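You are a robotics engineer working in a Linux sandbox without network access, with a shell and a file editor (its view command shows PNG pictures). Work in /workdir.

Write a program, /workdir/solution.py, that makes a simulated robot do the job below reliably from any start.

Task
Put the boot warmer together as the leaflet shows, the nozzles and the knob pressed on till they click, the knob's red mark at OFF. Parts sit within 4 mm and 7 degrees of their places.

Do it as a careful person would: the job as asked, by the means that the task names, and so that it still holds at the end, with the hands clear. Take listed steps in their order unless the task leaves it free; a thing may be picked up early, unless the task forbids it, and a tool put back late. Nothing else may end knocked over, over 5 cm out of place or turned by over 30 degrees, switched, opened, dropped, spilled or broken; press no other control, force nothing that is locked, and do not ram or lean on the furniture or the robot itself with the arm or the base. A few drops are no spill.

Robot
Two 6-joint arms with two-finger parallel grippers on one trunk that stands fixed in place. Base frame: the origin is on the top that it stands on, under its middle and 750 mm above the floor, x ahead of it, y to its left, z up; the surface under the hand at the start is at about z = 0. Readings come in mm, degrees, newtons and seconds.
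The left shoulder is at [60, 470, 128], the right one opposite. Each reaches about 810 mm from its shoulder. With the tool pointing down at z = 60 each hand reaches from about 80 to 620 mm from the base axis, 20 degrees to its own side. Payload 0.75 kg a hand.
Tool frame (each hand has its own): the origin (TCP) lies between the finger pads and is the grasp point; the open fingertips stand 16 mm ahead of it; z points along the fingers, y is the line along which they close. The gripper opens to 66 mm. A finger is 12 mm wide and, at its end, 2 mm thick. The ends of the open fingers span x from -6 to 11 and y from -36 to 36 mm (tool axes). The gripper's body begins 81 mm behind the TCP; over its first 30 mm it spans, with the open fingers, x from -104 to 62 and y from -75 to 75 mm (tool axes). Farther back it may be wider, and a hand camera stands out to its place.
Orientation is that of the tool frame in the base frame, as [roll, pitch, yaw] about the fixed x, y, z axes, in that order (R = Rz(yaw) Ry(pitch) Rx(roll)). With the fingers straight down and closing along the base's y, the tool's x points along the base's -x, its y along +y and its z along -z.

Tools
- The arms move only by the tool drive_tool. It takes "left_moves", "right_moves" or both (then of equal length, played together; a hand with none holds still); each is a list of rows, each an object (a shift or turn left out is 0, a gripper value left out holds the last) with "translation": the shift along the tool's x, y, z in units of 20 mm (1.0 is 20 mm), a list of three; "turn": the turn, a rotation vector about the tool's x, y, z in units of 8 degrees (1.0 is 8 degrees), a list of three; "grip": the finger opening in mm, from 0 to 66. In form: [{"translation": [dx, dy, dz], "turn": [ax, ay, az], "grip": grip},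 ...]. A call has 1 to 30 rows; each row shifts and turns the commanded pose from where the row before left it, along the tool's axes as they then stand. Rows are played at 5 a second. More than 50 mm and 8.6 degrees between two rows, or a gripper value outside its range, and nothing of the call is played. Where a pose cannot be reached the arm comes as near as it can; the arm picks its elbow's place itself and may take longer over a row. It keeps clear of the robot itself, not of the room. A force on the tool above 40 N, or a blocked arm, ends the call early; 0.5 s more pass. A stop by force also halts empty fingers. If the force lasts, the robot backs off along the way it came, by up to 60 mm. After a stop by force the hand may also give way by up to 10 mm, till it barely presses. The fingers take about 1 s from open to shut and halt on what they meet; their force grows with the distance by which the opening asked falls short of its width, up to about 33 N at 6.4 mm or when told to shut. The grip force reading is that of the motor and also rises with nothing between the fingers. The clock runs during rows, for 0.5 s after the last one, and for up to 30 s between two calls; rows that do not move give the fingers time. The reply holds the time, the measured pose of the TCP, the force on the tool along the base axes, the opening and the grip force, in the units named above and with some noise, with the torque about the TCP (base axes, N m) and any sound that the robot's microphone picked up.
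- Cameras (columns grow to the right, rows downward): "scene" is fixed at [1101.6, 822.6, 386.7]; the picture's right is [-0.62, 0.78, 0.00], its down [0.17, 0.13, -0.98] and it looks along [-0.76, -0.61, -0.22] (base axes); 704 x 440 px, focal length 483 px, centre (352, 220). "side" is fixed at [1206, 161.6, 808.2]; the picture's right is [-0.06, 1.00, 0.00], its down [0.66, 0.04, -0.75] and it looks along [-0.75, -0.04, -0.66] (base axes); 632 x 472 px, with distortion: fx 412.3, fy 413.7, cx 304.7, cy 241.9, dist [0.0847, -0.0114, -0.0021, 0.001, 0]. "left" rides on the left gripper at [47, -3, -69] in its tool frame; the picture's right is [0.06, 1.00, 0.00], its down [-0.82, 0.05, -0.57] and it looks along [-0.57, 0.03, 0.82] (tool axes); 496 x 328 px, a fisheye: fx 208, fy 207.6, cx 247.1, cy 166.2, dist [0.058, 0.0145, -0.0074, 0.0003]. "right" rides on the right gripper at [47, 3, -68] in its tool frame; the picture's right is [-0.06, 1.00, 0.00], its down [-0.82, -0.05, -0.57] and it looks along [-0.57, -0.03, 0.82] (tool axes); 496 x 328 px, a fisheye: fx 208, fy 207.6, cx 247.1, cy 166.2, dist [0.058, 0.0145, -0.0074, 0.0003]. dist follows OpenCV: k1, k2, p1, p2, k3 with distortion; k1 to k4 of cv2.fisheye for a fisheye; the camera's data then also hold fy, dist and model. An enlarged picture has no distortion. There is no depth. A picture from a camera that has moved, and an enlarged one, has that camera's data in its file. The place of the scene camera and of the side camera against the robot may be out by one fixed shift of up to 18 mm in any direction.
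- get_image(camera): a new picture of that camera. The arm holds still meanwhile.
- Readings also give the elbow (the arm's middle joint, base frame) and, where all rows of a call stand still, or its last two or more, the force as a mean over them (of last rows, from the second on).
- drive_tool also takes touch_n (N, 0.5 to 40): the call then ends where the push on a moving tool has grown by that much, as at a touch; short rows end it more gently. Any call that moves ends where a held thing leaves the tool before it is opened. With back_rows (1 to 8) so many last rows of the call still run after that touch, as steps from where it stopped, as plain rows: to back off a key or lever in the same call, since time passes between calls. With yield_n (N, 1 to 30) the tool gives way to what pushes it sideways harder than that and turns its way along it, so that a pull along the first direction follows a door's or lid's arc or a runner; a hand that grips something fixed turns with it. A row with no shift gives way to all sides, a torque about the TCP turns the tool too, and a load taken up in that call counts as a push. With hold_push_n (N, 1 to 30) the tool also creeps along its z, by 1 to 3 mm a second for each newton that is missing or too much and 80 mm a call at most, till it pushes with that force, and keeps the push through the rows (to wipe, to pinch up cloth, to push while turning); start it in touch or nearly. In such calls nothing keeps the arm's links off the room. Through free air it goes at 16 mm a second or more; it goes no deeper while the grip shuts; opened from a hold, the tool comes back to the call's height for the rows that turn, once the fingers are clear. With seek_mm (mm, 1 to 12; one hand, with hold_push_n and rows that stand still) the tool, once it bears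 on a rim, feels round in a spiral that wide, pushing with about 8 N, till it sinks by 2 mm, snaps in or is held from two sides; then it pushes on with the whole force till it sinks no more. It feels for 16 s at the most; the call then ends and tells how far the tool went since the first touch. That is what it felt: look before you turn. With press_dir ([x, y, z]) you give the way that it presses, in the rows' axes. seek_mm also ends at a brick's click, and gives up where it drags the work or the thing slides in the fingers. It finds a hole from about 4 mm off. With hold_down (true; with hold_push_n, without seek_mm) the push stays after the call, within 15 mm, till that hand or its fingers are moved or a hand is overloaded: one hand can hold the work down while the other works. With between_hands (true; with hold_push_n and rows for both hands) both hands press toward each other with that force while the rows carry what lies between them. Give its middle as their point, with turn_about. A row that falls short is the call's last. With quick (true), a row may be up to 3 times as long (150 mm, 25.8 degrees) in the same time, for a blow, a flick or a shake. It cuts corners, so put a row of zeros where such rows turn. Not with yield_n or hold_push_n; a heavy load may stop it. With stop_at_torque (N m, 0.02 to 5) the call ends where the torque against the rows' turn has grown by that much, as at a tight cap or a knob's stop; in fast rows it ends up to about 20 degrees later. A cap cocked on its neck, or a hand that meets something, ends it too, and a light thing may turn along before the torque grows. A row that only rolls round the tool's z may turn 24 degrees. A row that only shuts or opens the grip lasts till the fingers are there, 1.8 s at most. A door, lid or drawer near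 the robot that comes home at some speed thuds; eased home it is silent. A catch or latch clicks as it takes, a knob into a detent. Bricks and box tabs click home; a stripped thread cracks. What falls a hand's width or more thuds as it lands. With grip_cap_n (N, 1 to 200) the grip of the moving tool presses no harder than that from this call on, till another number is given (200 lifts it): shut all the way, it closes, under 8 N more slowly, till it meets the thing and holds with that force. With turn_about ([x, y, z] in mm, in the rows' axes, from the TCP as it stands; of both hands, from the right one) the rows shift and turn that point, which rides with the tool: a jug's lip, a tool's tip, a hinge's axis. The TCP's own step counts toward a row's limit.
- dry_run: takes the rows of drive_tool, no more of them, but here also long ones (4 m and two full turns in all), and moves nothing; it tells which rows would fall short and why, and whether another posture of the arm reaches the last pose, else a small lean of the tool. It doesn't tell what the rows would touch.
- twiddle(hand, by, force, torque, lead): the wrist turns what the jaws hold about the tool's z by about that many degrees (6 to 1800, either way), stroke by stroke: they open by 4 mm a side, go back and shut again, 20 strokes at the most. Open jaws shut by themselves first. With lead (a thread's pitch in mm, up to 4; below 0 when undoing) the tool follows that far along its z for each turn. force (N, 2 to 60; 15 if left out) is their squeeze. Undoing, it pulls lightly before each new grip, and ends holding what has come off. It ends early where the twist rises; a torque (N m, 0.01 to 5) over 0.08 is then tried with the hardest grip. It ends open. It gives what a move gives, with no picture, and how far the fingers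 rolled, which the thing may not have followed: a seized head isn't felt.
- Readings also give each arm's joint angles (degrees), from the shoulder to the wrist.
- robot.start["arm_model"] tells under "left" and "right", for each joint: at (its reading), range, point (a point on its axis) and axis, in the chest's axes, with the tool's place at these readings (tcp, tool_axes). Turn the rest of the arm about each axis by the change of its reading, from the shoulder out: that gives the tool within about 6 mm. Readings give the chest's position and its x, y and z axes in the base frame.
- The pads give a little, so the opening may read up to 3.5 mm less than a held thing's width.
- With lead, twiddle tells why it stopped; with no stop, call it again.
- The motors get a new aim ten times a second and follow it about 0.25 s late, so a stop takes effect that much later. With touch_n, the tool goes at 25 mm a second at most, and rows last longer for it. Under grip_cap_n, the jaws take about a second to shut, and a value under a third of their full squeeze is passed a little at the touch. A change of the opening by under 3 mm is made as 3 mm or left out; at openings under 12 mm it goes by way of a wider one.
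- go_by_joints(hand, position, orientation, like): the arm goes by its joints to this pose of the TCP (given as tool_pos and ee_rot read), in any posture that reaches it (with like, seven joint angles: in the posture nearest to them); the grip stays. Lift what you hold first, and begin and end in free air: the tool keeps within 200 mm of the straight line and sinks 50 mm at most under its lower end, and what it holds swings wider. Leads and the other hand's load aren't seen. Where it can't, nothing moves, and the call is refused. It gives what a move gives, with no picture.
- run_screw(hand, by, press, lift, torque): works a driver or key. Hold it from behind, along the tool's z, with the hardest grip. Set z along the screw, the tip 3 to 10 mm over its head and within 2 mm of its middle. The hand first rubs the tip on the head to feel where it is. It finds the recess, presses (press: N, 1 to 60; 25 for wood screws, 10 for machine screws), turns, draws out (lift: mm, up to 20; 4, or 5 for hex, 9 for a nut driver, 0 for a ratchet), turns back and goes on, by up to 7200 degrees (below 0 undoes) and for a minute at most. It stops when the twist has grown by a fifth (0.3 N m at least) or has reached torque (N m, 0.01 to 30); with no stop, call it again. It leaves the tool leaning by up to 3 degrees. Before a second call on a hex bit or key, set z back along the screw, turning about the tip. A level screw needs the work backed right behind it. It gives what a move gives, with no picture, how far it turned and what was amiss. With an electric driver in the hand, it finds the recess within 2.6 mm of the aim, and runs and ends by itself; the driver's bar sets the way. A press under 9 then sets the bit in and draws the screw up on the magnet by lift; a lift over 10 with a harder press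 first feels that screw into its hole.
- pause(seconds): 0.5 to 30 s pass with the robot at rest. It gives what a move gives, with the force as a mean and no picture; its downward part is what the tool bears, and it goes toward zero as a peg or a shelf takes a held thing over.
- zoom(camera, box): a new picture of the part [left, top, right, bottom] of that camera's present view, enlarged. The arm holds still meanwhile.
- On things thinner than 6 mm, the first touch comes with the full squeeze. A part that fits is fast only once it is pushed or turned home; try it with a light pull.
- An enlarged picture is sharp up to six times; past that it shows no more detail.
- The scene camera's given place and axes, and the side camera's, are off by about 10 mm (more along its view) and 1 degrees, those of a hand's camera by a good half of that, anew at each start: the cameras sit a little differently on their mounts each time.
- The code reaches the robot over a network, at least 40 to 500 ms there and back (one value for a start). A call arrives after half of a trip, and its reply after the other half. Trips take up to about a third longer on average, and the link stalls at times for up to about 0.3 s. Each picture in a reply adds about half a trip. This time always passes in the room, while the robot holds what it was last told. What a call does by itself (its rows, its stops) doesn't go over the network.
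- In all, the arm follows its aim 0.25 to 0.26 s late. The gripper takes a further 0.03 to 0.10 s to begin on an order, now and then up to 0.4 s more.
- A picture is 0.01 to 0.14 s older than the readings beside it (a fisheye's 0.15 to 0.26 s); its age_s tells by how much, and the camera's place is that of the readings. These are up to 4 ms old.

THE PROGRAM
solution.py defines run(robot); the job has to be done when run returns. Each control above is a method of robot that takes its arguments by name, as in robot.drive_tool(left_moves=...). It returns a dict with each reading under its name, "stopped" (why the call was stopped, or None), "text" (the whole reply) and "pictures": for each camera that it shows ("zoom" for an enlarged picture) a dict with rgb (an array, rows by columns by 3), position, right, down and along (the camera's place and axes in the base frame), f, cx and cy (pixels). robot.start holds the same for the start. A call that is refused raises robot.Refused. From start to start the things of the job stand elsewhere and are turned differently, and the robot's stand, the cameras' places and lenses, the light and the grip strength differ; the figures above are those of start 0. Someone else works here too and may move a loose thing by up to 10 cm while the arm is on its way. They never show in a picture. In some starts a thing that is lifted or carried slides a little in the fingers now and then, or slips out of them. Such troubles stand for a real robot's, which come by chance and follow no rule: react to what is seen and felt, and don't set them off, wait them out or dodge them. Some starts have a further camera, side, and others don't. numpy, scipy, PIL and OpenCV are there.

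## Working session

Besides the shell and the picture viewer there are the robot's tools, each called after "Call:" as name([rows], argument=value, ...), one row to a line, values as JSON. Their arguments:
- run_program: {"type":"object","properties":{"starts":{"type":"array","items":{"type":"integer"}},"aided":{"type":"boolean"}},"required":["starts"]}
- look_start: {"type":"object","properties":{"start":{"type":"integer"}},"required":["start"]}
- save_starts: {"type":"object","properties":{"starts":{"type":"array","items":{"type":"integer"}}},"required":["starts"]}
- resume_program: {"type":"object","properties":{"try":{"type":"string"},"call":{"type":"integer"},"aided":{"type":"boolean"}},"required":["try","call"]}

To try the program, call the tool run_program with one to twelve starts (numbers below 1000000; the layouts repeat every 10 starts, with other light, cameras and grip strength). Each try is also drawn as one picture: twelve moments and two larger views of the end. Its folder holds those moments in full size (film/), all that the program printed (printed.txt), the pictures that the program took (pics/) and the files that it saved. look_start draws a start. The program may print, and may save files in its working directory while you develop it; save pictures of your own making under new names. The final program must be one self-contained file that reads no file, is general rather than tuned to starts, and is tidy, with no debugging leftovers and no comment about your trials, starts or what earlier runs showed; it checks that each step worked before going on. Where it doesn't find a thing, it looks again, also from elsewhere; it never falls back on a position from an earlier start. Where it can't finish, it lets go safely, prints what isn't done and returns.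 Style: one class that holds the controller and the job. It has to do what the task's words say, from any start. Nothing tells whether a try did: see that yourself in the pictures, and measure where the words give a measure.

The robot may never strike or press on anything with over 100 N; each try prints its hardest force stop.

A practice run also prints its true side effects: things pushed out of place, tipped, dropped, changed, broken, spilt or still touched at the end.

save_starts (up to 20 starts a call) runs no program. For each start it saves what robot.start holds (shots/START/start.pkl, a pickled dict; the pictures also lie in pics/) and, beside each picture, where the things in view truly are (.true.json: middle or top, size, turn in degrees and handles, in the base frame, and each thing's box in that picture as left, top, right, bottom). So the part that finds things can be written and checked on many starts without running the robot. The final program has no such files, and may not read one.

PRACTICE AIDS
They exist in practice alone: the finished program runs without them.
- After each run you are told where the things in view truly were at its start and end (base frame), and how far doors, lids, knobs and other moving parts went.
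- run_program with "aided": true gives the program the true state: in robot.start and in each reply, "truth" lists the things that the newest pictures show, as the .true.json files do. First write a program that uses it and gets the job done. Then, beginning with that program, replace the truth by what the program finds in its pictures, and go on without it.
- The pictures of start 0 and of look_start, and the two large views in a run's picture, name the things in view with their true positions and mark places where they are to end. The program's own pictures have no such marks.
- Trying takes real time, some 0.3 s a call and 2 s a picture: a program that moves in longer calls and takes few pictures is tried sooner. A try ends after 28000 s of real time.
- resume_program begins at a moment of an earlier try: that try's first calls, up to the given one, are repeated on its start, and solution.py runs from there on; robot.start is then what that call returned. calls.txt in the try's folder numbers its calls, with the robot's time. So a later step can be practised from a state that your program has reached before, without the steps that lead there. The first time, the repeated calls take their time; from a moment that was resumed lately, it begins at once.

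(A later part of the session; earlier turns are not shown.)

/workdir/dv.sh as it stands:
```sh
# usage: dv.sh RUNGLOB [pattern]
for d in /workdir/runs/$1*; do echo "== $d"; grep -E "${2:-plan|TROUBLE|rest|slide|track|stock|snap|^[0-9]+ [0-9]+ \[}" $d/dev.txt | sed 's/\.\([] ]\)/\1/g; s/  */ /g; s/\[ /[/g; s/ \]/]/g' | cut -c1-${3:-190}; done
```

```bash
cd /workdir && wc -l src/*.py && sh dv.sh 024 "DROP|REFOUND|LOST|TROUBLE" 170 | head -150
```

```text
   180 src/a_geom.py
   114 src/b_models.py
   179 src/c_arm.py
   227 src/d_vision.py
   119 src/e_find.py
   176 src/f_plan.py
   369 src/m_job.py
   142 src/n_survey.py
   168 src/o_plan.py
   371 src/p_work.py
  2045 total
== /workdir/runs/024_start30
74 218 DROP boot h 200 tilt 90 from [-241, -79, 226] -> [('boot ', [-213, -591, -725], 0)]
141 473 LOST ['boot nozzle']
157 527 DROP long h 200 tilt 1 from [59, 46, 335] -> [('long ', [123, 206, 9], 89), ('timer', [43, 205, 1], 0)]
177 595 REFOUND long [122, 208, 9] tilt 89 merit 1.42 way -4.3 pinch -2.6
177 595 REFOUND knob [42, 207, 1] tilt 0 merit 1.34 way -7.8 pinch -3.6
192 656 DROP short h 40 tilt 0 from [179, 34, 92] -> [('short', [180, 31, 53], 0)]
205 689 REFOUND short [180, 33, 53] tilt 0 merit 1.36 way -1.6 pinch -0.5
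207 702 TROUBLE the boot nozzle is no longer where it was
220 738 REFOUND boot [209, -7, 34] tilt 0 merit 1.59 way -4.1 pinch -3.5
231 789 TROUBLE stopped in row 9 (right hand): the held thing left the tool; the commanded pose is now the measured one
263 860 DROP long h 15 tilt 1 from [-342, 8, 88] -> [('long ', [-343, 9, 74], 0)]
277 896 REFOUND long [-343, 7, 74] tilt 0 merit 1.20 way -1.5 pinch -0.6
292 946 DROP short h 40 tilt 1 from [30, 29, 138] -> [('short', [31, 27, 101], 0)]
354 1206 LOST ['short tube']
371 1279 DROP long h 100 tilt 1 from [-301, 8, 181] -> [('long ', [-424, 23, 9], 89)]
388 1331 REFOUND long [-424, 20, 8] tilt 89 merit 1.42 way -2.7 pinch -1.8
402 1373 DROP mitte h 40 tilt 101 from [-112, -57, 101] -> [('mitte', [-116, -52, 66], 102)]
415 1409 REFOUND mitte [-115, -53, 67] tilt 101 merit 1.65 way -1.0 pinch -1.3
431 1451 DROP short h 40 tilt 1 from [-114, 33, 138] -> [('short', [-182, 84, 18], 88)]
453 1542 REFOUND short [-182, 83, 18] tilt 88 merit 1.35 way -2.7 pinch -2.5
473 1608 DROP mitte h 15 tilt 54 from [-101, -46, 98] -> [('mitte', [-4, -590, -740], 101)]
546 1868 LOST ['mitten nozzle']
559 1916 DROP boot h 40 tilt 1 from [-21, 19, 121] -> [('boot ', [-30, -4, 72], 90)]
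578 1975 REFOUND short [-176, 99, 17] tilt 88 merit 1.40 way -2.4 pinch -1.8
578 1975 REFOUND boot [-9, -12, 72] tilt 89 merit 1.36 way -3.6 pinch -3.2
594 2042 TROUBLE stopped in row 10 (right hand): the held thing left the tool; the commanded pose is now the measured one
616 2118 REFOUND short [-146, 235, 8] tilt 88 merit 1.24 way -7.0 pinch -4.4
633 2195 DROP long h 200 tilt 1 from [-226, 42, 281] -> [('long ', [-539, -326, -741], 89)]
698 2462 LOST ['long tube']
== /workdir/runs/024_start31
75 236 DROP short h 200 tilt 1 from [155, 62, 253] -> [('short', [156, 58, 53], 0)]
86 270 REFOUND short [154, 60, 53] tilt 0 merit 1.42 way -2.1 pinch -0.8
103 329 DROP boot h 15 tilt 1 from [-233, -13, 45] -> [('boot ', [-235, -19, 34], 0)]
116 376 REFOUND boot [-238, -17, 34] tilt 0 merit 1.46 way -0.7 pinch -0.7
134 446 DROP short h 15 tilt 1 from [-7, 119, 72] -> [('short', [-51, 189, 9], 88)]
154 520 REFOUND short [-54, 192, 9] tilt 88 merit 1.32 way -4.0 pinch -2.2
173 581 DROP short h 15 tilt 1 from [-49, 134, 70] -> [('short', [-48, 132, 53], 0)]
185 619 REFOUND short [-50, 135, 53] tilt 0 merit 1.35 way -1.0 pinch -0.1
199 662 DROP knob h 40 tilt 0 from [67, 68, 99] -> [('timer', [70, 63, 58], 0)]
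212 705 REFOUND knob [67, 66, 58] tilt 0 merit 1.36 way -2.7 pinch -1.2
234 777 DROP short h 100 tilt 1 from [50, 42, 204] -> [('short', [184, 196, 9], 88)]
251 844 REFOUND short [184, 200, 9] tilt 88 merit 1.27 way -7.0 pinch -3.2
265 905 DROP knob h 40 tilt 0 from [43, 30, 99] -> [('timer', [35, 26, 75], 54)]
326 1129 LOST ['knob']
343 1185 DROP mitte h 15 tilt 1 from [120, -25, 99] -> [('mitte', [121, -21, 85], 0)]
355 1225 REFOUND mitte [119, -19, 85] tilt 1 merit 1.52 way -1.7 pinch -0.3
370 1277 DROP boot h 100 tilt 6 from [-195, -6, 135] -> [('boot ', [-294, -124, 25], 156)]
431 1525 LOST ['boot nozzle']
448 1585 DROP long h 200 tilt 9 from [201, 34, 287] -> [('long ', [202, -65, 15], 90)]
467 1652 REFOUND long [200, -63, 15] tilt 90 merit 1.30 way -inf pinch -6.6
482 1719 DROP short h 40 tilt 1 from [-38, 62, 136] -> [('short', [-62, -10, 76], 104)]
501 1789 REFOUND short [-65, -17, 75] tilt 102 merit 1.29 way -2.2 pinch -1.8
519 1858 DROP mitte h 40 tilt 1 from [-110, 69, 124] -> [('mitte', [-168, 102, 19], 101)]
532 1898 REFOUND mitte [-171, 104, 18] tilt 101 merit 1.50 way -2.5 pinch -1.0
548 1949 DROP mitte h 200 tilt 0 from [-78, 49, 286] -> [('short', [-61, -42, 66], 88), ('mitte', [-162, 224, 9], 100)]
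579 2075 REFOUND mitte [-165, 226, 9] tilt 101 merit 1.45 way -4.6 pinch -2.8
579 2075 REFOUND short [-63, -41, 66] tilt 88 merit 1.39 way -3.7 pinch -2.1
600 2168 DROP long h 100 tilt 1 from [-374, -10, 174] -> [('long ', [-373, -9, 74], 0)]
612 2206 REFOUND long [-376, -7, 75] tilt 0 merit 1.24 way -1.5 pinch -0.6
== /workdir/runs/024_start34
81 237 DROP boot h 200 tilt 64 from [-220, -130, 226] -> [('boot ', [299, -1009, -734], 90)]
150 512 LOST ['boot nozzle']
168 576 DROP knob h 15 tilt 1 from [71, 78, 73] -> [('timer', [84, 201, 6], 90)]
204 686 REFOUND knob [86, 197, 3] tilt 1 merit 0.89 way -4.5 pinch -0.8
223 744 DROP long h 100 tilt 3 from [36, -43, 230] -> [('long ', [34, -38, 131], 0)]
303 1096 REFOUND long [35, -41, 131] tilt 0 merit 1.23 way -1.3 pinch -0.7
320 1164 DROP short h 40 tilt 1 from [42, 30, 140] -> [('short', [29, 31, 123], 12)]
384 1438 LOST ['short tube']
398 1501 TROUBLE stopped in row 6 (left hand): the force on the tool passed its limit at 43 N (the readings are from after the stop); the commanded pose is now the measur
443 1616 DROP short h 200 tilt 0 from [13, -88, 253] -> [('short', [-75, -59, -741], 88)]
443 1616 TROUBLE the right hand cannot reach along that line
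517 1964 LOST ['short tube']
535 2036 DROP long h 100 tilt 6 from [-262, 39, 185] -> [('long ', [-280, 30, 101], 6)]
552 2092 REFOUND long [-369, 24, 13] tilt 93 merit 1.38 way -2.6 pinch -1.2
571 2153 DROP mitte h 100 tilt 2 from [174, -42, 138] -> [('mitte', [157, -38, 41], 46)]
656 2497 LOST ['mitten nozzle']
671 2558 TROUBLE stopped in row 4 (left hand): the force on the tool passed its limit at 43 N (the readings are from after the stop); the commanded pose is now the measur
701 2639 DROP long h 15 tilt 101 from [-180, 19, 91] -> [('long ', [-233, -622, -741], 89)]
767 2915 LOST ['long tube']
786 2989 DROP boot h 40 tilt 0 from [85, -9, 121] -> [('boot ', [-5, -112, -734], 90)]
822 3103 REFOUND boot [269, 624, 16] tilt 90 merit 0.90 way -inf pinch -4.0
839 3161 DROP mitte h 40 tilt 101 from [-106, 44, 106] -> [('mitte', [-147, 119, 19], 101)]
858 3226 REFOUND mitte [-146, 119, 19] tilt 101 merit 1.34 way -3.7 pinch -1.2
873 3266 DROP mitte h 15 tilt 100 from [-106, 94, 79] -> [('mitte', [-147, 99, 19], 101)]
887 3308 REFOUND mitte [-146, 98, 19] tilt 100 merit 1.46 way -4.5 pinch -1.6
890 3333 TROUBLE the long tube is no longer where it was
977 3777 LOST ['long tube']
== /workdir/runs/024_start35
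81 237 DROP short h 40 tilt 1 from [-30, 51, 140] -> [('short', [-25, 70, 123], 14)]
146 507 LOST ['short tube']
164 574 DROP long h 40 tilt 0 from [-286, 47, 126] -> [('long ', [-289, 52, 83], 0)]
179 619 REFOUND long [-289, 45, 84] tilt 0 merit 1.22 way -1.5 pinch -0.6
202 682 DROP long h 40 tilt 1 from [9, 33, 171] -> [('long ', [-7, 46, 153], 12)]
267 946 LOST ['long tube']
284 1010 DROP long h 100 tilt 0 from [-251, 43, 181] -> [('long ', [-283, 163, 14], 94)]
302 1064 REFOUND long [-282, 157, 15] tilt 94 merit 1.32 way -6.0 pinch -1.8
314 1101 TROUBLE stopped in row 9 (right hand): the held thing left the tool; the commanded pose is now the measured one
328 1130 REFOUND mitte [-179, -52, 18] tilt 100 merit 1.43 way -3.2 pinch -1.5
343 1177 DROP knob h 200 tilt 12 from [100, 91, 203] -> [('timer', [154, 183, 6], 90)]
407 1403 LOST ['knob']
429 1459 DROP boot h 100 tilt 2 from [16, 6, 180] -> [('boot ', [-154, -607, -734], 90)]
507 1768 LOST ['boot nozzle']
523 1820 DROP mitte h 15 tilt 97 from [-173, -51, 34] -> [('mitte', [-180, -49, 19], 101)]
536 1855 REFOUND mitte [-157, -43, 19] tilt 100 merit 1.23 way -inf pinch -5.4
550 1912 DROP boot h 100 tilt 48 from [-338, -56, 128] -> [('boot ', [-448, 138, 16], 90)]
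565 1957 REFOUND boot [-444, 134, 18] tilt 90 merit 1.26 way -0.6 pinch -1.1
585 2014 DROP long h 40 tilt 1 from [-201, 99, 120] -> [('long ', [-199, 107, 83], 0)]
599 2059 REFOUND long [-198, 101, 83] tilt 0 merit 1.12 way -1.4 pinch -0.6
614 2103 DROP long h 100 tilt 1 from [-197, 101, 182] -> [('long ', [-200, 105, 83], 0)]
628 2139 REFOUND long [-199, 99, 84] tilt 0 merit 1.12 way -1.4 pinch -0.6
642 2181 TROUBLE stopped in row 30 (right hand): the held thing left the tool; the commanded pose is now the measured one
660 2232 REFOUND boot [-551, 3, 17] tilt 89 merit 1.21 way -5.5 pinch -3.8
677 2287 DROP long h 100 tilt 0 from [-189, 94, 181] -> [('long ', [-196, 102, 83], 0)]
691 2326 REFOUND long [-195, 96, 83] tilt 0 merit 1.19 way -1.4 pinch -0.6
706 2371 DROP long h 100 tilt 2 from [-174, 87, 181] -> [('long ', [-179, 88, 83], 0)]
720 2405 REFOUND long [-178, 82, 83] tilt 0 merit 1.22 way -1.4 pinch -0.6
== /workdir/runs/024_start38
85 263 DROP short h 40 tilt 1 from [181, 36, 94] -> [('short', [181, 36, 53], 0)]
98 300 REFOUND short [181, 34, 53] tilt 0 merit 1.40 way -1.8 pinch -0.9
112 349 DROP long h 100 tilt 1 from [-359, -55, 178] -> [('long ', [-361, -51, 74], 0)]
126 392 REFOUND long [-360, -57, 74] tilt 0 merit 1.01 way -1.5 pinch -0.6
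143 451 DROP knob h 40 tilt 15 from [66, 112, 56] -> [('timer', [82, 186, 1], 180)]
154 482 REFOUND knob [81, 184, 2] tilt 0 merit 1.25 way -2.9 pinch -0.1
172 528 DROP short h 40 tilt 1 from [187, 35, 93] -> [('short', [202, 28, 59], 25)]
239 816 LOST ['short tube']
263 899 DROP knob h 100 tilt 1 from [62, 167, 103] -> [('timer', [323, 246, 1], 0)]
281 960 REFOUND knob [322, 246, 1] tilt 0 merit 1.31 way -2.4 pinch -0.1
296 1004 DROP mitte h 200 tilt 31 from [-69, 7, 292] -> [('mitte', [-240, 245, 10], 101)]
296 1004 TROUBLE the right hand cannot reach along that line
313 1068 REFOUND mitte [-242, 242, 10] tilt 99 merit 1.44 way -5.5 pinch -2.1
327 1126 DROP knob h 40 tilt 19 from [323, 239, 47] -> [('timer', [277, 231, 7], 85)]
355 1199 REFOUND knob [275, 233, 5] tilt 1 merit 0.98 way -2.7 pinch -0.1
374 1266 DROP long h 40 tilt 1 from [-22, 28, 171] -> [('long ', [-295, 153, 15], 84), ('mitte', [-242, 258, 10], 101)]
405 1397 REFOUND mitte [-244, 255, 10] tilt 100 merit 1.48 way -4.3 pinch -2.9
405 1397 REFOUND long [-297, 148, 15] tilt 84 merit 1.41 way -1.9 pinch -1.8
419 1464 DROP long h 40 tilt 1 from [-254, -22, 126] -> [('long ', [-256, -18, 83], 0)]
432 1505 REFOUND long [-257, -23, 83] tilt 0 merit 1.19 way -1.5 pinch -0.6
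448 1560 DROP mitte h 100 tilt 100 from [-163, 174, 111] -> [('mitte', [-250, 231, 10], 101)]
464 1617 REFOUND mitte [-252, 228, 10] tilt 100 merit 1.59 way -1.6 pinch -1.1
485 1671 DROP mitte h 200 tilt 2 from [54, -7, 286] -> [('mitte', [56, -16, 66], 100)]
485 1671 TROUBLE the left hand cannot reach along that line
494 1697 REFOUND mitte [56, -20, 66] tilt 100 merit 1.63 way -3.4 pinch -2.2
510 1746 DROP mitte h 100 tilt 100 from [15, 14, 165] -> [('mitte', [-165, -93, 9], 100)]
529 1815 REFOUND mitte [-165, -98, 9] tilt 100 merit 1.46 way -3.9 pinch -1.1
552 1874 DROP boot h 15 tilt 2 from [223, -48, 47] -> [('boot ', [221, -48, 34], 0)]
564 1909 REFOUND boot [222, -49, 33] tilt 0 merit 1.55 way -0.7 pinch -0.4
585 1973 DROP mitte h 100 tilt 2 from [-111, -40, 194] -> [('mitte', [-102, -32, 85], 0)]
598 2018 REFOUND mitte [-102, -36, 85] tilt 0 merit 1.68 way -1.5 pinch -0.2
```

```bash
cd /workdir && cat src/a_geom.py src/b_models.py src/c_arm.py
```

```text
from functools import partial
from types import SimpleNamespace as Record

import cv2
import numpy as np
from scipy.optimize import least_squares
from scipy.sparse.csgraph import dijkstra
from scipy.spatial import ConvexHull
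from scipy.spatial.transform import Rotation

cv2.setNumThreads(1)

DEG = np.pi / 180
UP = np.array([0.0, 0.0, 1.0])


# ---------------------------------------------------------------- poses

def unit(v):
    return v / np.maximum(np.linalg.norm(v, axis=-1, keepdims=True), 1e-12)


def wrap(angle):
    return (angle + np.pi) % (2 * np.pi) - np.pi


def turn(vector):
    return Rotation.from_rotvec(vector).as_matrix()


def turn_of(matrix):
    return Rotation.from_matrix(matrix).as_rotvec()


def about(axis, angle):
    """Rotation(s) about coordinate axis 0, 1 or 2."""
    c, s = np.cos(angle), np.sin(angle)
    i, j = (axis + 1) % 3, (axis + 2) % 3
    m = np.zeros(np.shape(angle) + (3, 3))
    m[..., axis, axis] = 1
    m[..., i, i], m[..., j, j], m[..., j, i], m[..., i, j] = c, c, s, -s
    return m


def pose(rotation=np.eye(3), position=(0, 0, 0)):
    shape = np.broadcast_shapes(np.shape(rotation)[:-2], np.shape(position)[:-1])
    m = np.zeros(shape + (4, 4))
    m[..., :3, :3], m[..., :3, 3], m[..., 3, 3] = rotation, position, 1
    return m


def shift(vector):
    return pose(position=vector)


def inverse(m):
    return np.linalg.inv(m)


def carry(m, points):
    """Points (n, 3) moved by one pose or by a stack of poses."""
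    return np.asarray(points) @ np.swapaxes(m[..., :3, :3], -1, -2) + m[..., None, :3, 3]


def twist(step, pivot):
    """The rigid motion(s) that turn by step[3:] about the pivot and shift it by step[:3]."""
    rotation = turn(step[..., 3:])
    return pose(rotation, pivot + step[..., :3] - rotation @ pivot)


def gap(a, b):
    """The shift and turn, in base axes, that lead from pose a to pose b."""
    return np.r_[b[:3, 3] - a[:3, 3], turn_of(b[:3, :3] @ a[:3, :3].T)]


def distance(a, b):
    """Roughly how far, in mm, the parts of a large thing are apart at two poses."""
    return np.linalg.norm(gap(a, b) * (1, 1, 1, 150, 150, 150))


def swing(a, b):
    """The smallest rotation that takes direction a to direction b."""
    normal = np.cross(a, b)
    size = np.linalg.norm(normal)
    if size < 1e-9:
        normal = np.cross(a, np.eye(3)[np.argmin(abs(np.asarray(a)))])
    return turn(unit(normal) * np.arctan2(size, np.dot(a, b)))


# ---------------------------------------------------------------- shapes

def hull(points):
    """A convex solid: its face planes and a ball around it."""
    points = np.asarray(points, float)
    middle = (points.min(0) + points.max(0)) / 2
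    planes = ConvexHull(points).equations
    _, keep = np.unique(planes[:, :3].round(2) + 0.0, axis=0, return_index=True)
    return Record(planes=planes[keep], middle=middle, reach=np.linalg.norm(points - middle, axis=1).max())


def corners(xs, ys, zs):
    return np.array([(x, y, z) for x in xs for y in ys for z in zs], float)


def rings(profile, count=16, at=(0, 0, 0)):
    """Points on the circles (radius, height) of a profile."""
    a = np.arange(count) * 2 * np.pi / count
    return np.vstack([np.c_[r * np.cos(a), r * np.sin(a), np.full(count, z)] for r, z in profile]) + at


def placed(solid, m):
    normals = solid.planes[:, :3] @ m[:3, :3].T
    return Record(planes=np.c_[normals, solid.planes[:, 3] - normals @ m[:3, 3]],
                  middle=m[:3, :3] @ solid.middle + m[:3, 3], reach=solid.reach)


def shape(lathes=(), lines=(), solids=(), **more):
    """A model: turned surfaces (pose, profile), straight edges and convex solids."""
    return Record(lathes=[(m, np.array(p, float)) for m, p in lathes],
                  lines=np.array(lines, float).reshape(-1, 2, 3), solids=list(solids), **more)


def clearance(solids, points, limit=60.0):
    """The distance of each point from the nearest solid (below 0 inside), at most the limit."""
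    flat = points.reshape(-1, 3)
    out = np.full(len(flat), limit)
    for solid in solids:
        near = np.flatnonzero(((flat - solid.middle) ** 2).sum(1) < (solid.reach + limit) ** 2)
        if len(near):
            out[near] = np.minimum(out[near], (flat[near] @ solid.planes[:, :3].T + solid.planes[:, 3]).max(1))
    return out.reshape(points.shape[:-1])


def hidden(solids, points, eye, margin=0.0):
    """Which of the points a solid, grown by the margin, hides from the eye."""
    out = np.zeros(len(points), bool)
    ray = eye - points
    length2 = (ray ** 2).sum(1)
    for solid in solids:
        to = solid.middle - points
        along = np.clip((to * ray).sum(1) / length2, 0, 1)
        near = np.flatnonzero(~out & (((to - along[:, None] * ray) ** 2).sum(1) < (solid.reach + abs(margin)) ** 2))
        if len(near):
            start = points[near] @ solid.planes[:, :3].T + solid.planes[:, 3] - margin
            rate = ray[near] @ solid.planes[:, :3].T
            rate[rate == 0] = 1e-9
            cut = -start / rate
            out[near] = np.where(rate < 0, cut, 0).max(1).clip(0) < np.where(rate > 0, cut, 1).min(1).clip(None, 1)
    return out


def outline(model, eye, step):
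    """Points on the model's edges and silhouettes as seen from the eye, and their tangents."""
    def line(a, b):
        count = max(1, int(np.linalg.norm(b - a) / step))
        return np.c_[a + (np.arange(count)[:, None] + 0.5) / count * (b - a), np.tile(unit(b - a), (count, 1))]

    found = [np.zeros((0, 6))] + [line(a, b) for a, b in model.lines]
    for m, profile in model.lathes:
        ex, ey, ez = m[:3, :3].T @ (eye - m[:3, 3])
        away, heading = max(np.hypot(ex, ey), 1e-6), np.arctan2(ey, ex)
        sides = np.diff(profile, axis=0)
        bounds = sides[:, 1] * profile[:-1, 0] + sides[:, 0] * (ez - profile[:-1, 1])
        parts = [np.zeros((0, 6))]
        for (r, z), (dr, dz), bound in zip(profile, sides, bounds):
            if dz > 2.5 and abs(bound) < dz * away:
                for a in heading + np.array([-1, 1]) * np.arccos(bound / (dz * away)):
                    out = np.array([np.cos(a), np.sin(a), 0])
                    parts.append(line(r * out + z * UP, (r + dr) * out + (z + dz) * UP))
        for k, (r, z) in enumerate(profile[1:-1]):
            count = max(8, int(2 * np.pi * r / step))
            a = (np.arange(count) + 0.5) * 2 * np.pi / count
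            c, s, zero = np.cos(heading + a), np.sin(heading + a), np.zeros(count)
            facing = sides[k:k + 2, 1:] * away * np.cos(a) > bounds[k:k + 2, None]
            sharp = np.dot(*unit(sides[k:k + 2])) < 0.6
            parts.append(np.c_[r * c, r * s, zero + z, -s, c, zero][(facing[0] != facing[1]) | (facing[0] & sharp)])
        parts = np.vstack(parts)
        found.append(np.c_[carry(m, parts[:, :3]), parts[:, 3:] @ m[:3, :3].T])
    found = np.vstack(found)
    return found[:, :3], found[:, 3:]


# ---------------------------------------------------------------- the things of the job

def thing(model, at=np.eye(4)):
    """A model at a pose. Its price is what a plan is charged for moving it merely to make way."""
    return Record(model=model, pose=at, seat=None, snapped=False, price=3.0)


def among(one, things):
    return any(one is t for t in things)


def without(wanted, found):
    """The wanted models that are left when each found one has struck out one of its kind."""
    return [model for k, model in enumerate(wanted)
            if sum(m is model for m in wanted[:k + 1]) > sum(m is model for m in found)]


def standing(part):
    return part.pose[2, 2] > 0.5


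def width_at(model, height):
    return 2 * np.interp(height, model.outer[:, 1], model.outer[:, 0])


def solids_of(things):
    return [placed(solid, t.pose) for t in things for solid in t.model.solids]


def turned(name, profile, pieces, **more):
    """A round part, upright on its lower rim. The pieces are the convex stretches of its profile."""
    profile = np.array(profile, float)
    length, radius = profile[:, 1].max(), profile[:, 0].max()
    outer = profile[pieces[0][0]:pieces[-1][1] + 1]
    heights = np.linspace(0, length, int(length / 11) + 2)
    skin = rings(np.vstack([outer, np.c_[np.interp(heights, outer[:, 1], outer[:, 0]), heights]]), 10)
    return shape([(np.eye(4), profile)], solids=[hull(rings(profile[a:b + 1])) for a, b in pieces],
                 name=name, length=length, radius=radius, outer=outer, skin=skin, **more)


def tube(name, length, grips):
    collar = length - 26
    return turned(name, [(13, 2), (13, 0), (16, 0), (16, collar), (18.6, collar), (18.6, collar + 6),
                         (16, collar + 6), (16, length), (13, length), (13, length - 2)],
                  [(2, 3), (4, 5), (6, 7)], width=32, tint="pale", lean=1.0, clicks=False,
                  grips=grips, pinches=(22, 42, length - 46, length - 4), backs=(0, 6), tilt=45)


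KNOB = turned("knob", [(0, 0), (15.7, 0), (15.7, 18.5), (14.6, 20), (0, 20)], [(1, 3)],
              width=31.5, tint="pale", lean=0.0, clicks=True,
              grips=(11,), pinches=(12,), backs=(11, 13), tilt=25)
SHORT_TUBE = tube("short tube", 105, (58,))
LONG_TUBE = tube("long tube", 165, (75, 58, 110))
MITTEN_NOZZLE = turned("mitten nozzle", [(17.5, 2), (17.5, 0), (20.4, 0), (20.4, 28), (13, 68), (8, 74), (0, 74)],
                       [(2, 5)], width=40.8, tint="orange", lean=-10.5, clicks=True,
                       grips=(18, 31, 42), pinches=(16, 30, 46), backs=(3, 7), tilt=45)
BOOT_NOZZLE = turned("boot nozzle", [(17.5, 2), (17.5, 0), (20.4, 0), (20.4, 20), (25, 32), (25, 50), (20, 62),
                                     (8, 67), (0, 67)],
                     [(2, 3), (3, 7)], width=50, tint="dark", lean=0.0, clicks=True,
                     grips=(42, 52), pinches=(43, 52), backs=(0, 6), tilt=45)
KIT = (KNOB, SHORT_TUBE, SHORT_TUBE, MITTEN_NOZZLE, MITTEN_NOZZLE, LONG_TUBE, LONG_TUBE, BOOT_NOZZLE, BOOT_NOZZLE)

BOARD_TOP, PEG_TOP = 9.0, 20.0
BASE_TOP, SOCKET_TOP, SOCKET_FLOOR, SHAFT_TOP, KNOB_SEAT = 48.0, 73.0, 48.5, 61.5, 48.5
INNER_SOCKETS, OUTER_SOCKETS = ((-32, 28), (32, 28)), ((-96, 28), (96, 28))
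SHAFT = (0, -38)
SPIGOT = 20.0


def base_model():
    """The warmer's base: origin under its middle, x along its length, y from the dial to the sockets."""
    round_off = 10
    inner = corners((-120, 120), (-60, 60), (13, BASE_TOP - round_off))
    lathes = [(pose(swing(UP, unit(a - b)), b), [(round_off, 0), (round_off, np.linalg.norm(a - b))])
              for i, a in enumerate(inner) for b in inner[:i] if (a != b).sum() == 1]
    ball = unit(np.array([c for c in corners(*[(-1, 0, 1)] * 3) if c.any()])) * round_off
    solids = [hull((inner[:, None] + ball).reshape(-1, 3))]
    for x, y in INNER_SOCKETS + OUTER_SOCKETS:
        lathes.append((shift((x, y, 0)), [(22.7, BASE_TOP), (22.7, SOCKET_TOP), (18, SOCKET_TOP),
                                          (17.5, SOCKET_TOP - 3)]))
        solids.append(hull(rings([(22.7, BASE_TOP), (22.7, SOCKET_TOP - 1)], at=(x, y, 0))))
    lathes.append((shift(SHAFT + (0,)), [(3, BASE_TOP), (3, SHAFT_TOP), (0, SHAFT_TOP)]))
    lathes.append((shift((-85, -42, 0)), [(3.7, BASE_TOP), (3.7, BASE_TOP + 1.3), (0, BASE_TOP + 1.3)]))
    return shape(lathes, solids=solids, name="base", tint="green", spots=corners((-80, 0, 80), (-50, -15), (BASE_TOP,)))


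def loop(points):
    return [(points[i - 1], points[i]) for i in range(len(points))]


def board_model():
    """The parts board, with its origin in the middle of its top."""
    top = np.array([(-300, -110, 0), (300, -110, 0), (300, 110, 0), (-300, 110, 0)], float)
    foot = top - BOARD_TOP * UP
    pegs = [hull(rings([(11.5, 0), (11.5, PEG_TOP)], 8, (x, 3, 0))) for x in (-250, -180, 180, 250)]
    return shape(lines=loop(top) + loop(foot), solids=[hull(np.vstack([top, foot]))] + pegs, name="board")


def leaflet_model():
    """The leaflet on its leaning stand, facing its own -y. It can be carried by the middle of its top edge."""
    face = np.array([(-211, -96, 4.5), (211, -96, 4.5), (211, 55, 267), (-211, 55, 267)])
    foot = corners((-210, 210), (-96, 97), (0, 4))
    ridge = [corner + about(0, a) @ (0, 2, 0) - 2 * UP for corner in face[2:] for a in np.arange(0, 181, 30) * DEG]
    skin = np.vstack([np.linspace(a, b, 22) for a, b in loop(face) + loop(foot[[0, 2, 6, 4]])])
    handle = pose(about(0, 150 * DEG), (0, 45.5, 246))
    return shape(lines=loop(face), solids=[hull(np.vstack([face[:2], ridge, foot]))], name="leaflet", tint="pale",
                 spots=face.mean(0) + 0.85 * (face - face.mean(0)), skin=skin,
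                 holds=np.array([handle, handle @ pose(about(2, np.pi))]))


BASE, BOARD, LEAFLET = base_model(), board_model(), leaflet_model()
BOARD_FROM_BASE = shift((0, 30, 0))


# ---------------------------------------------------------------- the arm

ELBOW = np.array([59.5, 0.0, 300.0])
FOREARM, HAND, OPEN = 300.0, 199.8, 66.0
JOINT_LOW = np.array([-120, -98, 27, -166, 11, -166]) * DEG
JOINT_HIGH = np.array([120, 67, 165, 166, 120, 166]) * DEG
JOINT_SIGNS = {"left": np.array([-1, 1, 1, -1, 1, -1]), "right": np.ones(6)}
LEVERS = np.array([520, 520, 400, 170, 200, 130])
STIFFNESS = np.array([130.0, 190.0, 330.0, 60.0, 130.0, 30.0]) * 1000
ROCKING = np.array([1.2, 2.2, -1.6, 1.5, 1.5, 1.5]) * DEG
LENS = np.array([47.0, 0.0, -68.0])
SIGHT = 18 * DEG
FINGER = np.array([[(x, y, z) for x in xs for y in ys] for z, xs, ys in
                   ((16, (-1.9, 8.3), (0, 0.9)), (-48, (-25.7, 21.4), (6.6, 29)), (-70, (-25.7, 21.4), (6.6, 29)))])
HAND_BLOCKS = [corners((-32, 32), (-75, 75), (-95, -70)), corners((-30, 24), (-22, 22), (-200, -95)),
               corners((40, 62), (-9, 9), (-92, -66)),
               np.array([(x, y, z) for x, z in ((-103, -100), (-118, -126), (-57, -126), (-70, -153))
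                         for y in (-22, 22)], float),
               np.array([(x, y, z) for x, z in ((-30, -90), (-30, -115), (-80, -112), (-64, -140))
                         for y in (-22, 22)], float)]
UPPER_ARM_SKIN = np.vstack([corners((10,), (-20, 20), range(130, 250, 9)),
                            [(x, y, 238 + 0.62 * x) for x in range(20, 81, 12) for y in (-42, 42)]])
ELBOW_SKIN = corners((20,), (-50, 50), range(-12, 80, 15))
FOREARM_SPINE, FOREARM_RADII = corners((0,), (0,), range(90, 301, 30)), np.array([25, 25, 25, 30, 36, 36, 36, 36])
UPPER_ARM_SOLID = hull(corners((-35, 60), (-35, 35), (0, 335)))
FOREARM_SOLID = hull(corners((-35, 35), (-35, 35), (-30, 330)))
HAND_SOLIDS = [hull(block) for block in HAND_BLOCKS]


def links(shoulder, q):
    """The poses of upper arm, forearm and tool at joint angles q (..., 6)."""
    swivel = about(2, q[..., 0])
    upper, fore = swivel @ about(1, q[..., 1]), swivel @ about(1, q[..., 1] + q[..., 2])
    elbow = shoulder + upper @ ELBOW
    tool = fore @ about(2, q[..., 3]) @ about(1, q[..., 4]) @ about(2, q[..., 5])
    return pose(upper, shoulder), pose(fore, elbow), pose(tool, elbow + FOREARM * fore[..., 2] + HAND * tool[..., 2])


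def tool_pose(shoulder, q):
    return links(shoulder, q)[2]


def posture(shoulder, tool):
    """The joint angles (elbow up, wrist bent down) for tool poses; out of reach, the arm is stretched."""
    wrist = tool[..., :3, 3] - HAND * tool[..., :3, 2] - shoulder
    upper, slant = np.linalg.norm(ELBOW), np.arctan2(ELBOW[0], ELBOW[2])
    bend = np.arccos(np.clip(((wrist ** 2).sum(-1) - upper ** 2 - FOREARM ** 2) / (2 * upper * FOREARM), -1, 1))
    swivel = np.arctan2(wrist[..., 1], wrist[..., 0])
    lift = (np.arctan2(np.hypot(wrist[..., 0], wrist[..., 1]), wrist[..., 2]) - slant
            - np.arctan2(FOREARM * np.sin(bend), upper + FOREARM * np.cos(bend)))
    rest = np.swapaxes(about(2, swivel) @ about(1, lift + bend + slant), -1, -2) @ tool[..., :3, :3]
    return np.stack([swivel, lift, bend + slant, np.arctan2(rest[..., 1, 2], rest[..., 0, 2]),
                     np.arccos(np.clip(rest[..., 2, 2], -1, 1)), np.arctan2(rest[..., 2, 1], -rest[..., 2, 0])], -1)


def leeway(q):
    """How far, in degrees, the tightest joint is from the end of its working range."""
    return np.minimum(q - JOINT_LOW, JOINT_HIGH - q).min(-1) / DEG


def jacobian(shoulder, q):
    here = tool_pose(shoulder, q)
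    return np.array([gap(here, there) for there in tool_pose(shoulder, q + 1e-5 * np.eye(6))]).T / 1e-5


def block_skin(block, step):
    """Points on the faces of a six-sided block, given by its eight corners."""
    block = np.reshape(block, (2, 2, 2, 3))
    spans = [np.linalg.norm(np.diff(block, axis=k), axis=-1).max() for k in range(3)]
    grid = corners(*[np.linspace(0, 1, int(span / step) + 2) for span in spans])
    grid = grid[((grid == 0) | (grid == 1)).any(1)]
    u, v, w = (np.c_[1 - g, g] for g in grid.T)
    return np.einsum("ni,nj,nk,ijkc->nc", u, v, w, block)


def finger_skin():
    neck = FINGER[0] + 0.4 * (FINGER[1] - FINGER[0])
    return np.vstack([block_skin([FINGER[0], neck], 11), block_skin([neck, FINGER[1]], 19),
                      block_skin(FINGER[1:], 24)])


FINGER_SKIN = np.unique(finger_skin(), axis=0)
BODY_SKIN = np.vstack([block_skin(block, 24) for block in HAND_BLOCKS])


def both_fingers(points, opening):
    one = points + (0, opening / 2, 0)
    return one, one * (1, -1, 1)


def hand_skin(opening):
    return np.vstack(both_fingers(FINGER_SKIN, opening) + (BODY_SKIN,))


def fingers_model(opening):
    fingers = both_fingers(FINGER, opening)
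    return shape(lines=[line for f in fingers for line in [(f[0, 0], f[0, 2]), *zip(f[0], f[1])]],
                 solids=[hull(f.reshape(-1, 3)) for f in fingers])


def arm_solids(shoulder, q, opening):
    upper, fore, tool = links(shoulder, q)
    return [placed(UPPER_ARM_SOLID, upper), placed(FOREARM_SOLID, fore)] + \
        [placed(solid, tool) for solid in HAND_SOLIDS + fingers_model(opening).solids]


def arm_room(shoulder, q, skin, solids, limit=60.0, table=True):
    """The least distance of the arm, with these points in its tool frame, from the solids and the table.

    Near the shoulder and the elbow the arm strays less, so there a distance counts for more."""
    upper, fore, tool = links(shoulder, q)
    points = carry(tool, skin)
    inner = np.concatenate([carry(upper, UPPER_ARM_SKIN), carry(fore, ELBOW_SKIN)], -2)
    room = np.min([clearance(solids, points, limit).min(-1), 2 * clearance(solids, inner, limit / 2).min(-1),
                   (clearance(solids, carry(fore, FOREARM_SPINE), limit + 36) - FOREARM_RADII).min(-1)], axis=0)
    return np.minimum(room, points[..., 2].min(-1)) if table else room


def pointing(heading, tilt, roll=0.0):
    """Tool axes with the fingers tilted from straight down toward the heading, the camera underneath."""
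    return about(2, heading) @ about(1, np.pi - tilt) @ about(2, roll)


def friction(shoulder, q):
    """For each joint, the middle and half the width of the band in which its aim leaves it at rest."""
    _, fore, tool = links(shoulder, q)
    out = unit((fore[:3, 3] + FOREARM * fore[:3, 2] - shoulder) * (1, 1, 0))
    weight = tool[:3, 3] - 120 * tool[:3, 2]
    from_shoulder, from_elbow = (weight - shoulder) @ out / 450, (weight - fore[:3, 3]) @ out / 320
    return (np.array([0, -1.1 * from_shoulder, -0.42 * from_elbow, 0, 0, 0]) * DEG,
            np.array([0.12, 0.15 + 0.8 * from_shoulder, 0.1 + 0.25 * from_elbow, 0.15, 0.28, 0.25]) * DEG)


def travel(a, b):
    """Roughly how far, in mm, the hand's parts move between two postures."""
    return np.linalg.norm((a - b) * LEVERS, axis=-1)


def between(a, b, step, eased=False):
    share = np.linspace(0, 1, int(travel(a, b) / step) + 2)[1:, None]
    return a + (b - a) * ((1 - np.cos(np.pi * share)) / 2 if eased else share)


def find_route(shoulder, start, goal, skin, solids, margin):
    """Postures that lead from start to goal with the margin all round, less only near a tight end."""
    ends = np.array([start, goal])
    end_room = arm_room(shoulder, ends, skin, solids) - 1.5

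    def clear(q):
        allowed = (end_room + 0.15 * travel(q[:, None], ends)).min(1)
        return arm_room(shoulder, q, skin, solids) >= np.minimum(margin, allowed)

    rng = np.random.default_rng(0)
    lifts = shift(np.outer((40, 90, 150, 230), UP))[:, None] @ tool_pose(shoulder, ends)
    nodes = np.vstack([ends, posture(shoulder, lifts).reshape(-1, 6)])
    for extra in (0, 40, 120):
        mixed = start + rng.uniform(-0.1, 1.1, (extra, 1)) * (goal - start)
        more = mixed + rng.normal(size=(extra, 6)) * (10, 10, 14, 20, 15, 20) * DEG - (0, 14 * DEG, 0, 0, 0, 0)
        others = np.vstack([nodes[2:], more])
        others = others[leeway(others) > 0]
        nodes = np.vstack([ends, others[clear(others)]])
        cost, checked = travel(nodes[:, None], nodes) + 40, set()
        for _ in range(400):
            before = dijkstra(cost, indices=0, return_predecessors=True)[1]
            if before[1] < 0:
                break
            way = [1]
            while way[0]:
                way.insert(0, before[way[0]])
            for a, b in zip(way, way[1:]):
                if (a, b) not in checked and not clear(between(nodes[a], nodes[b], 16)).all():
                    cost[a, b] = cost[b, a] = 0
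                    break
                checked.add((a, b))
            else:
                return nodes[way]
    return None
```

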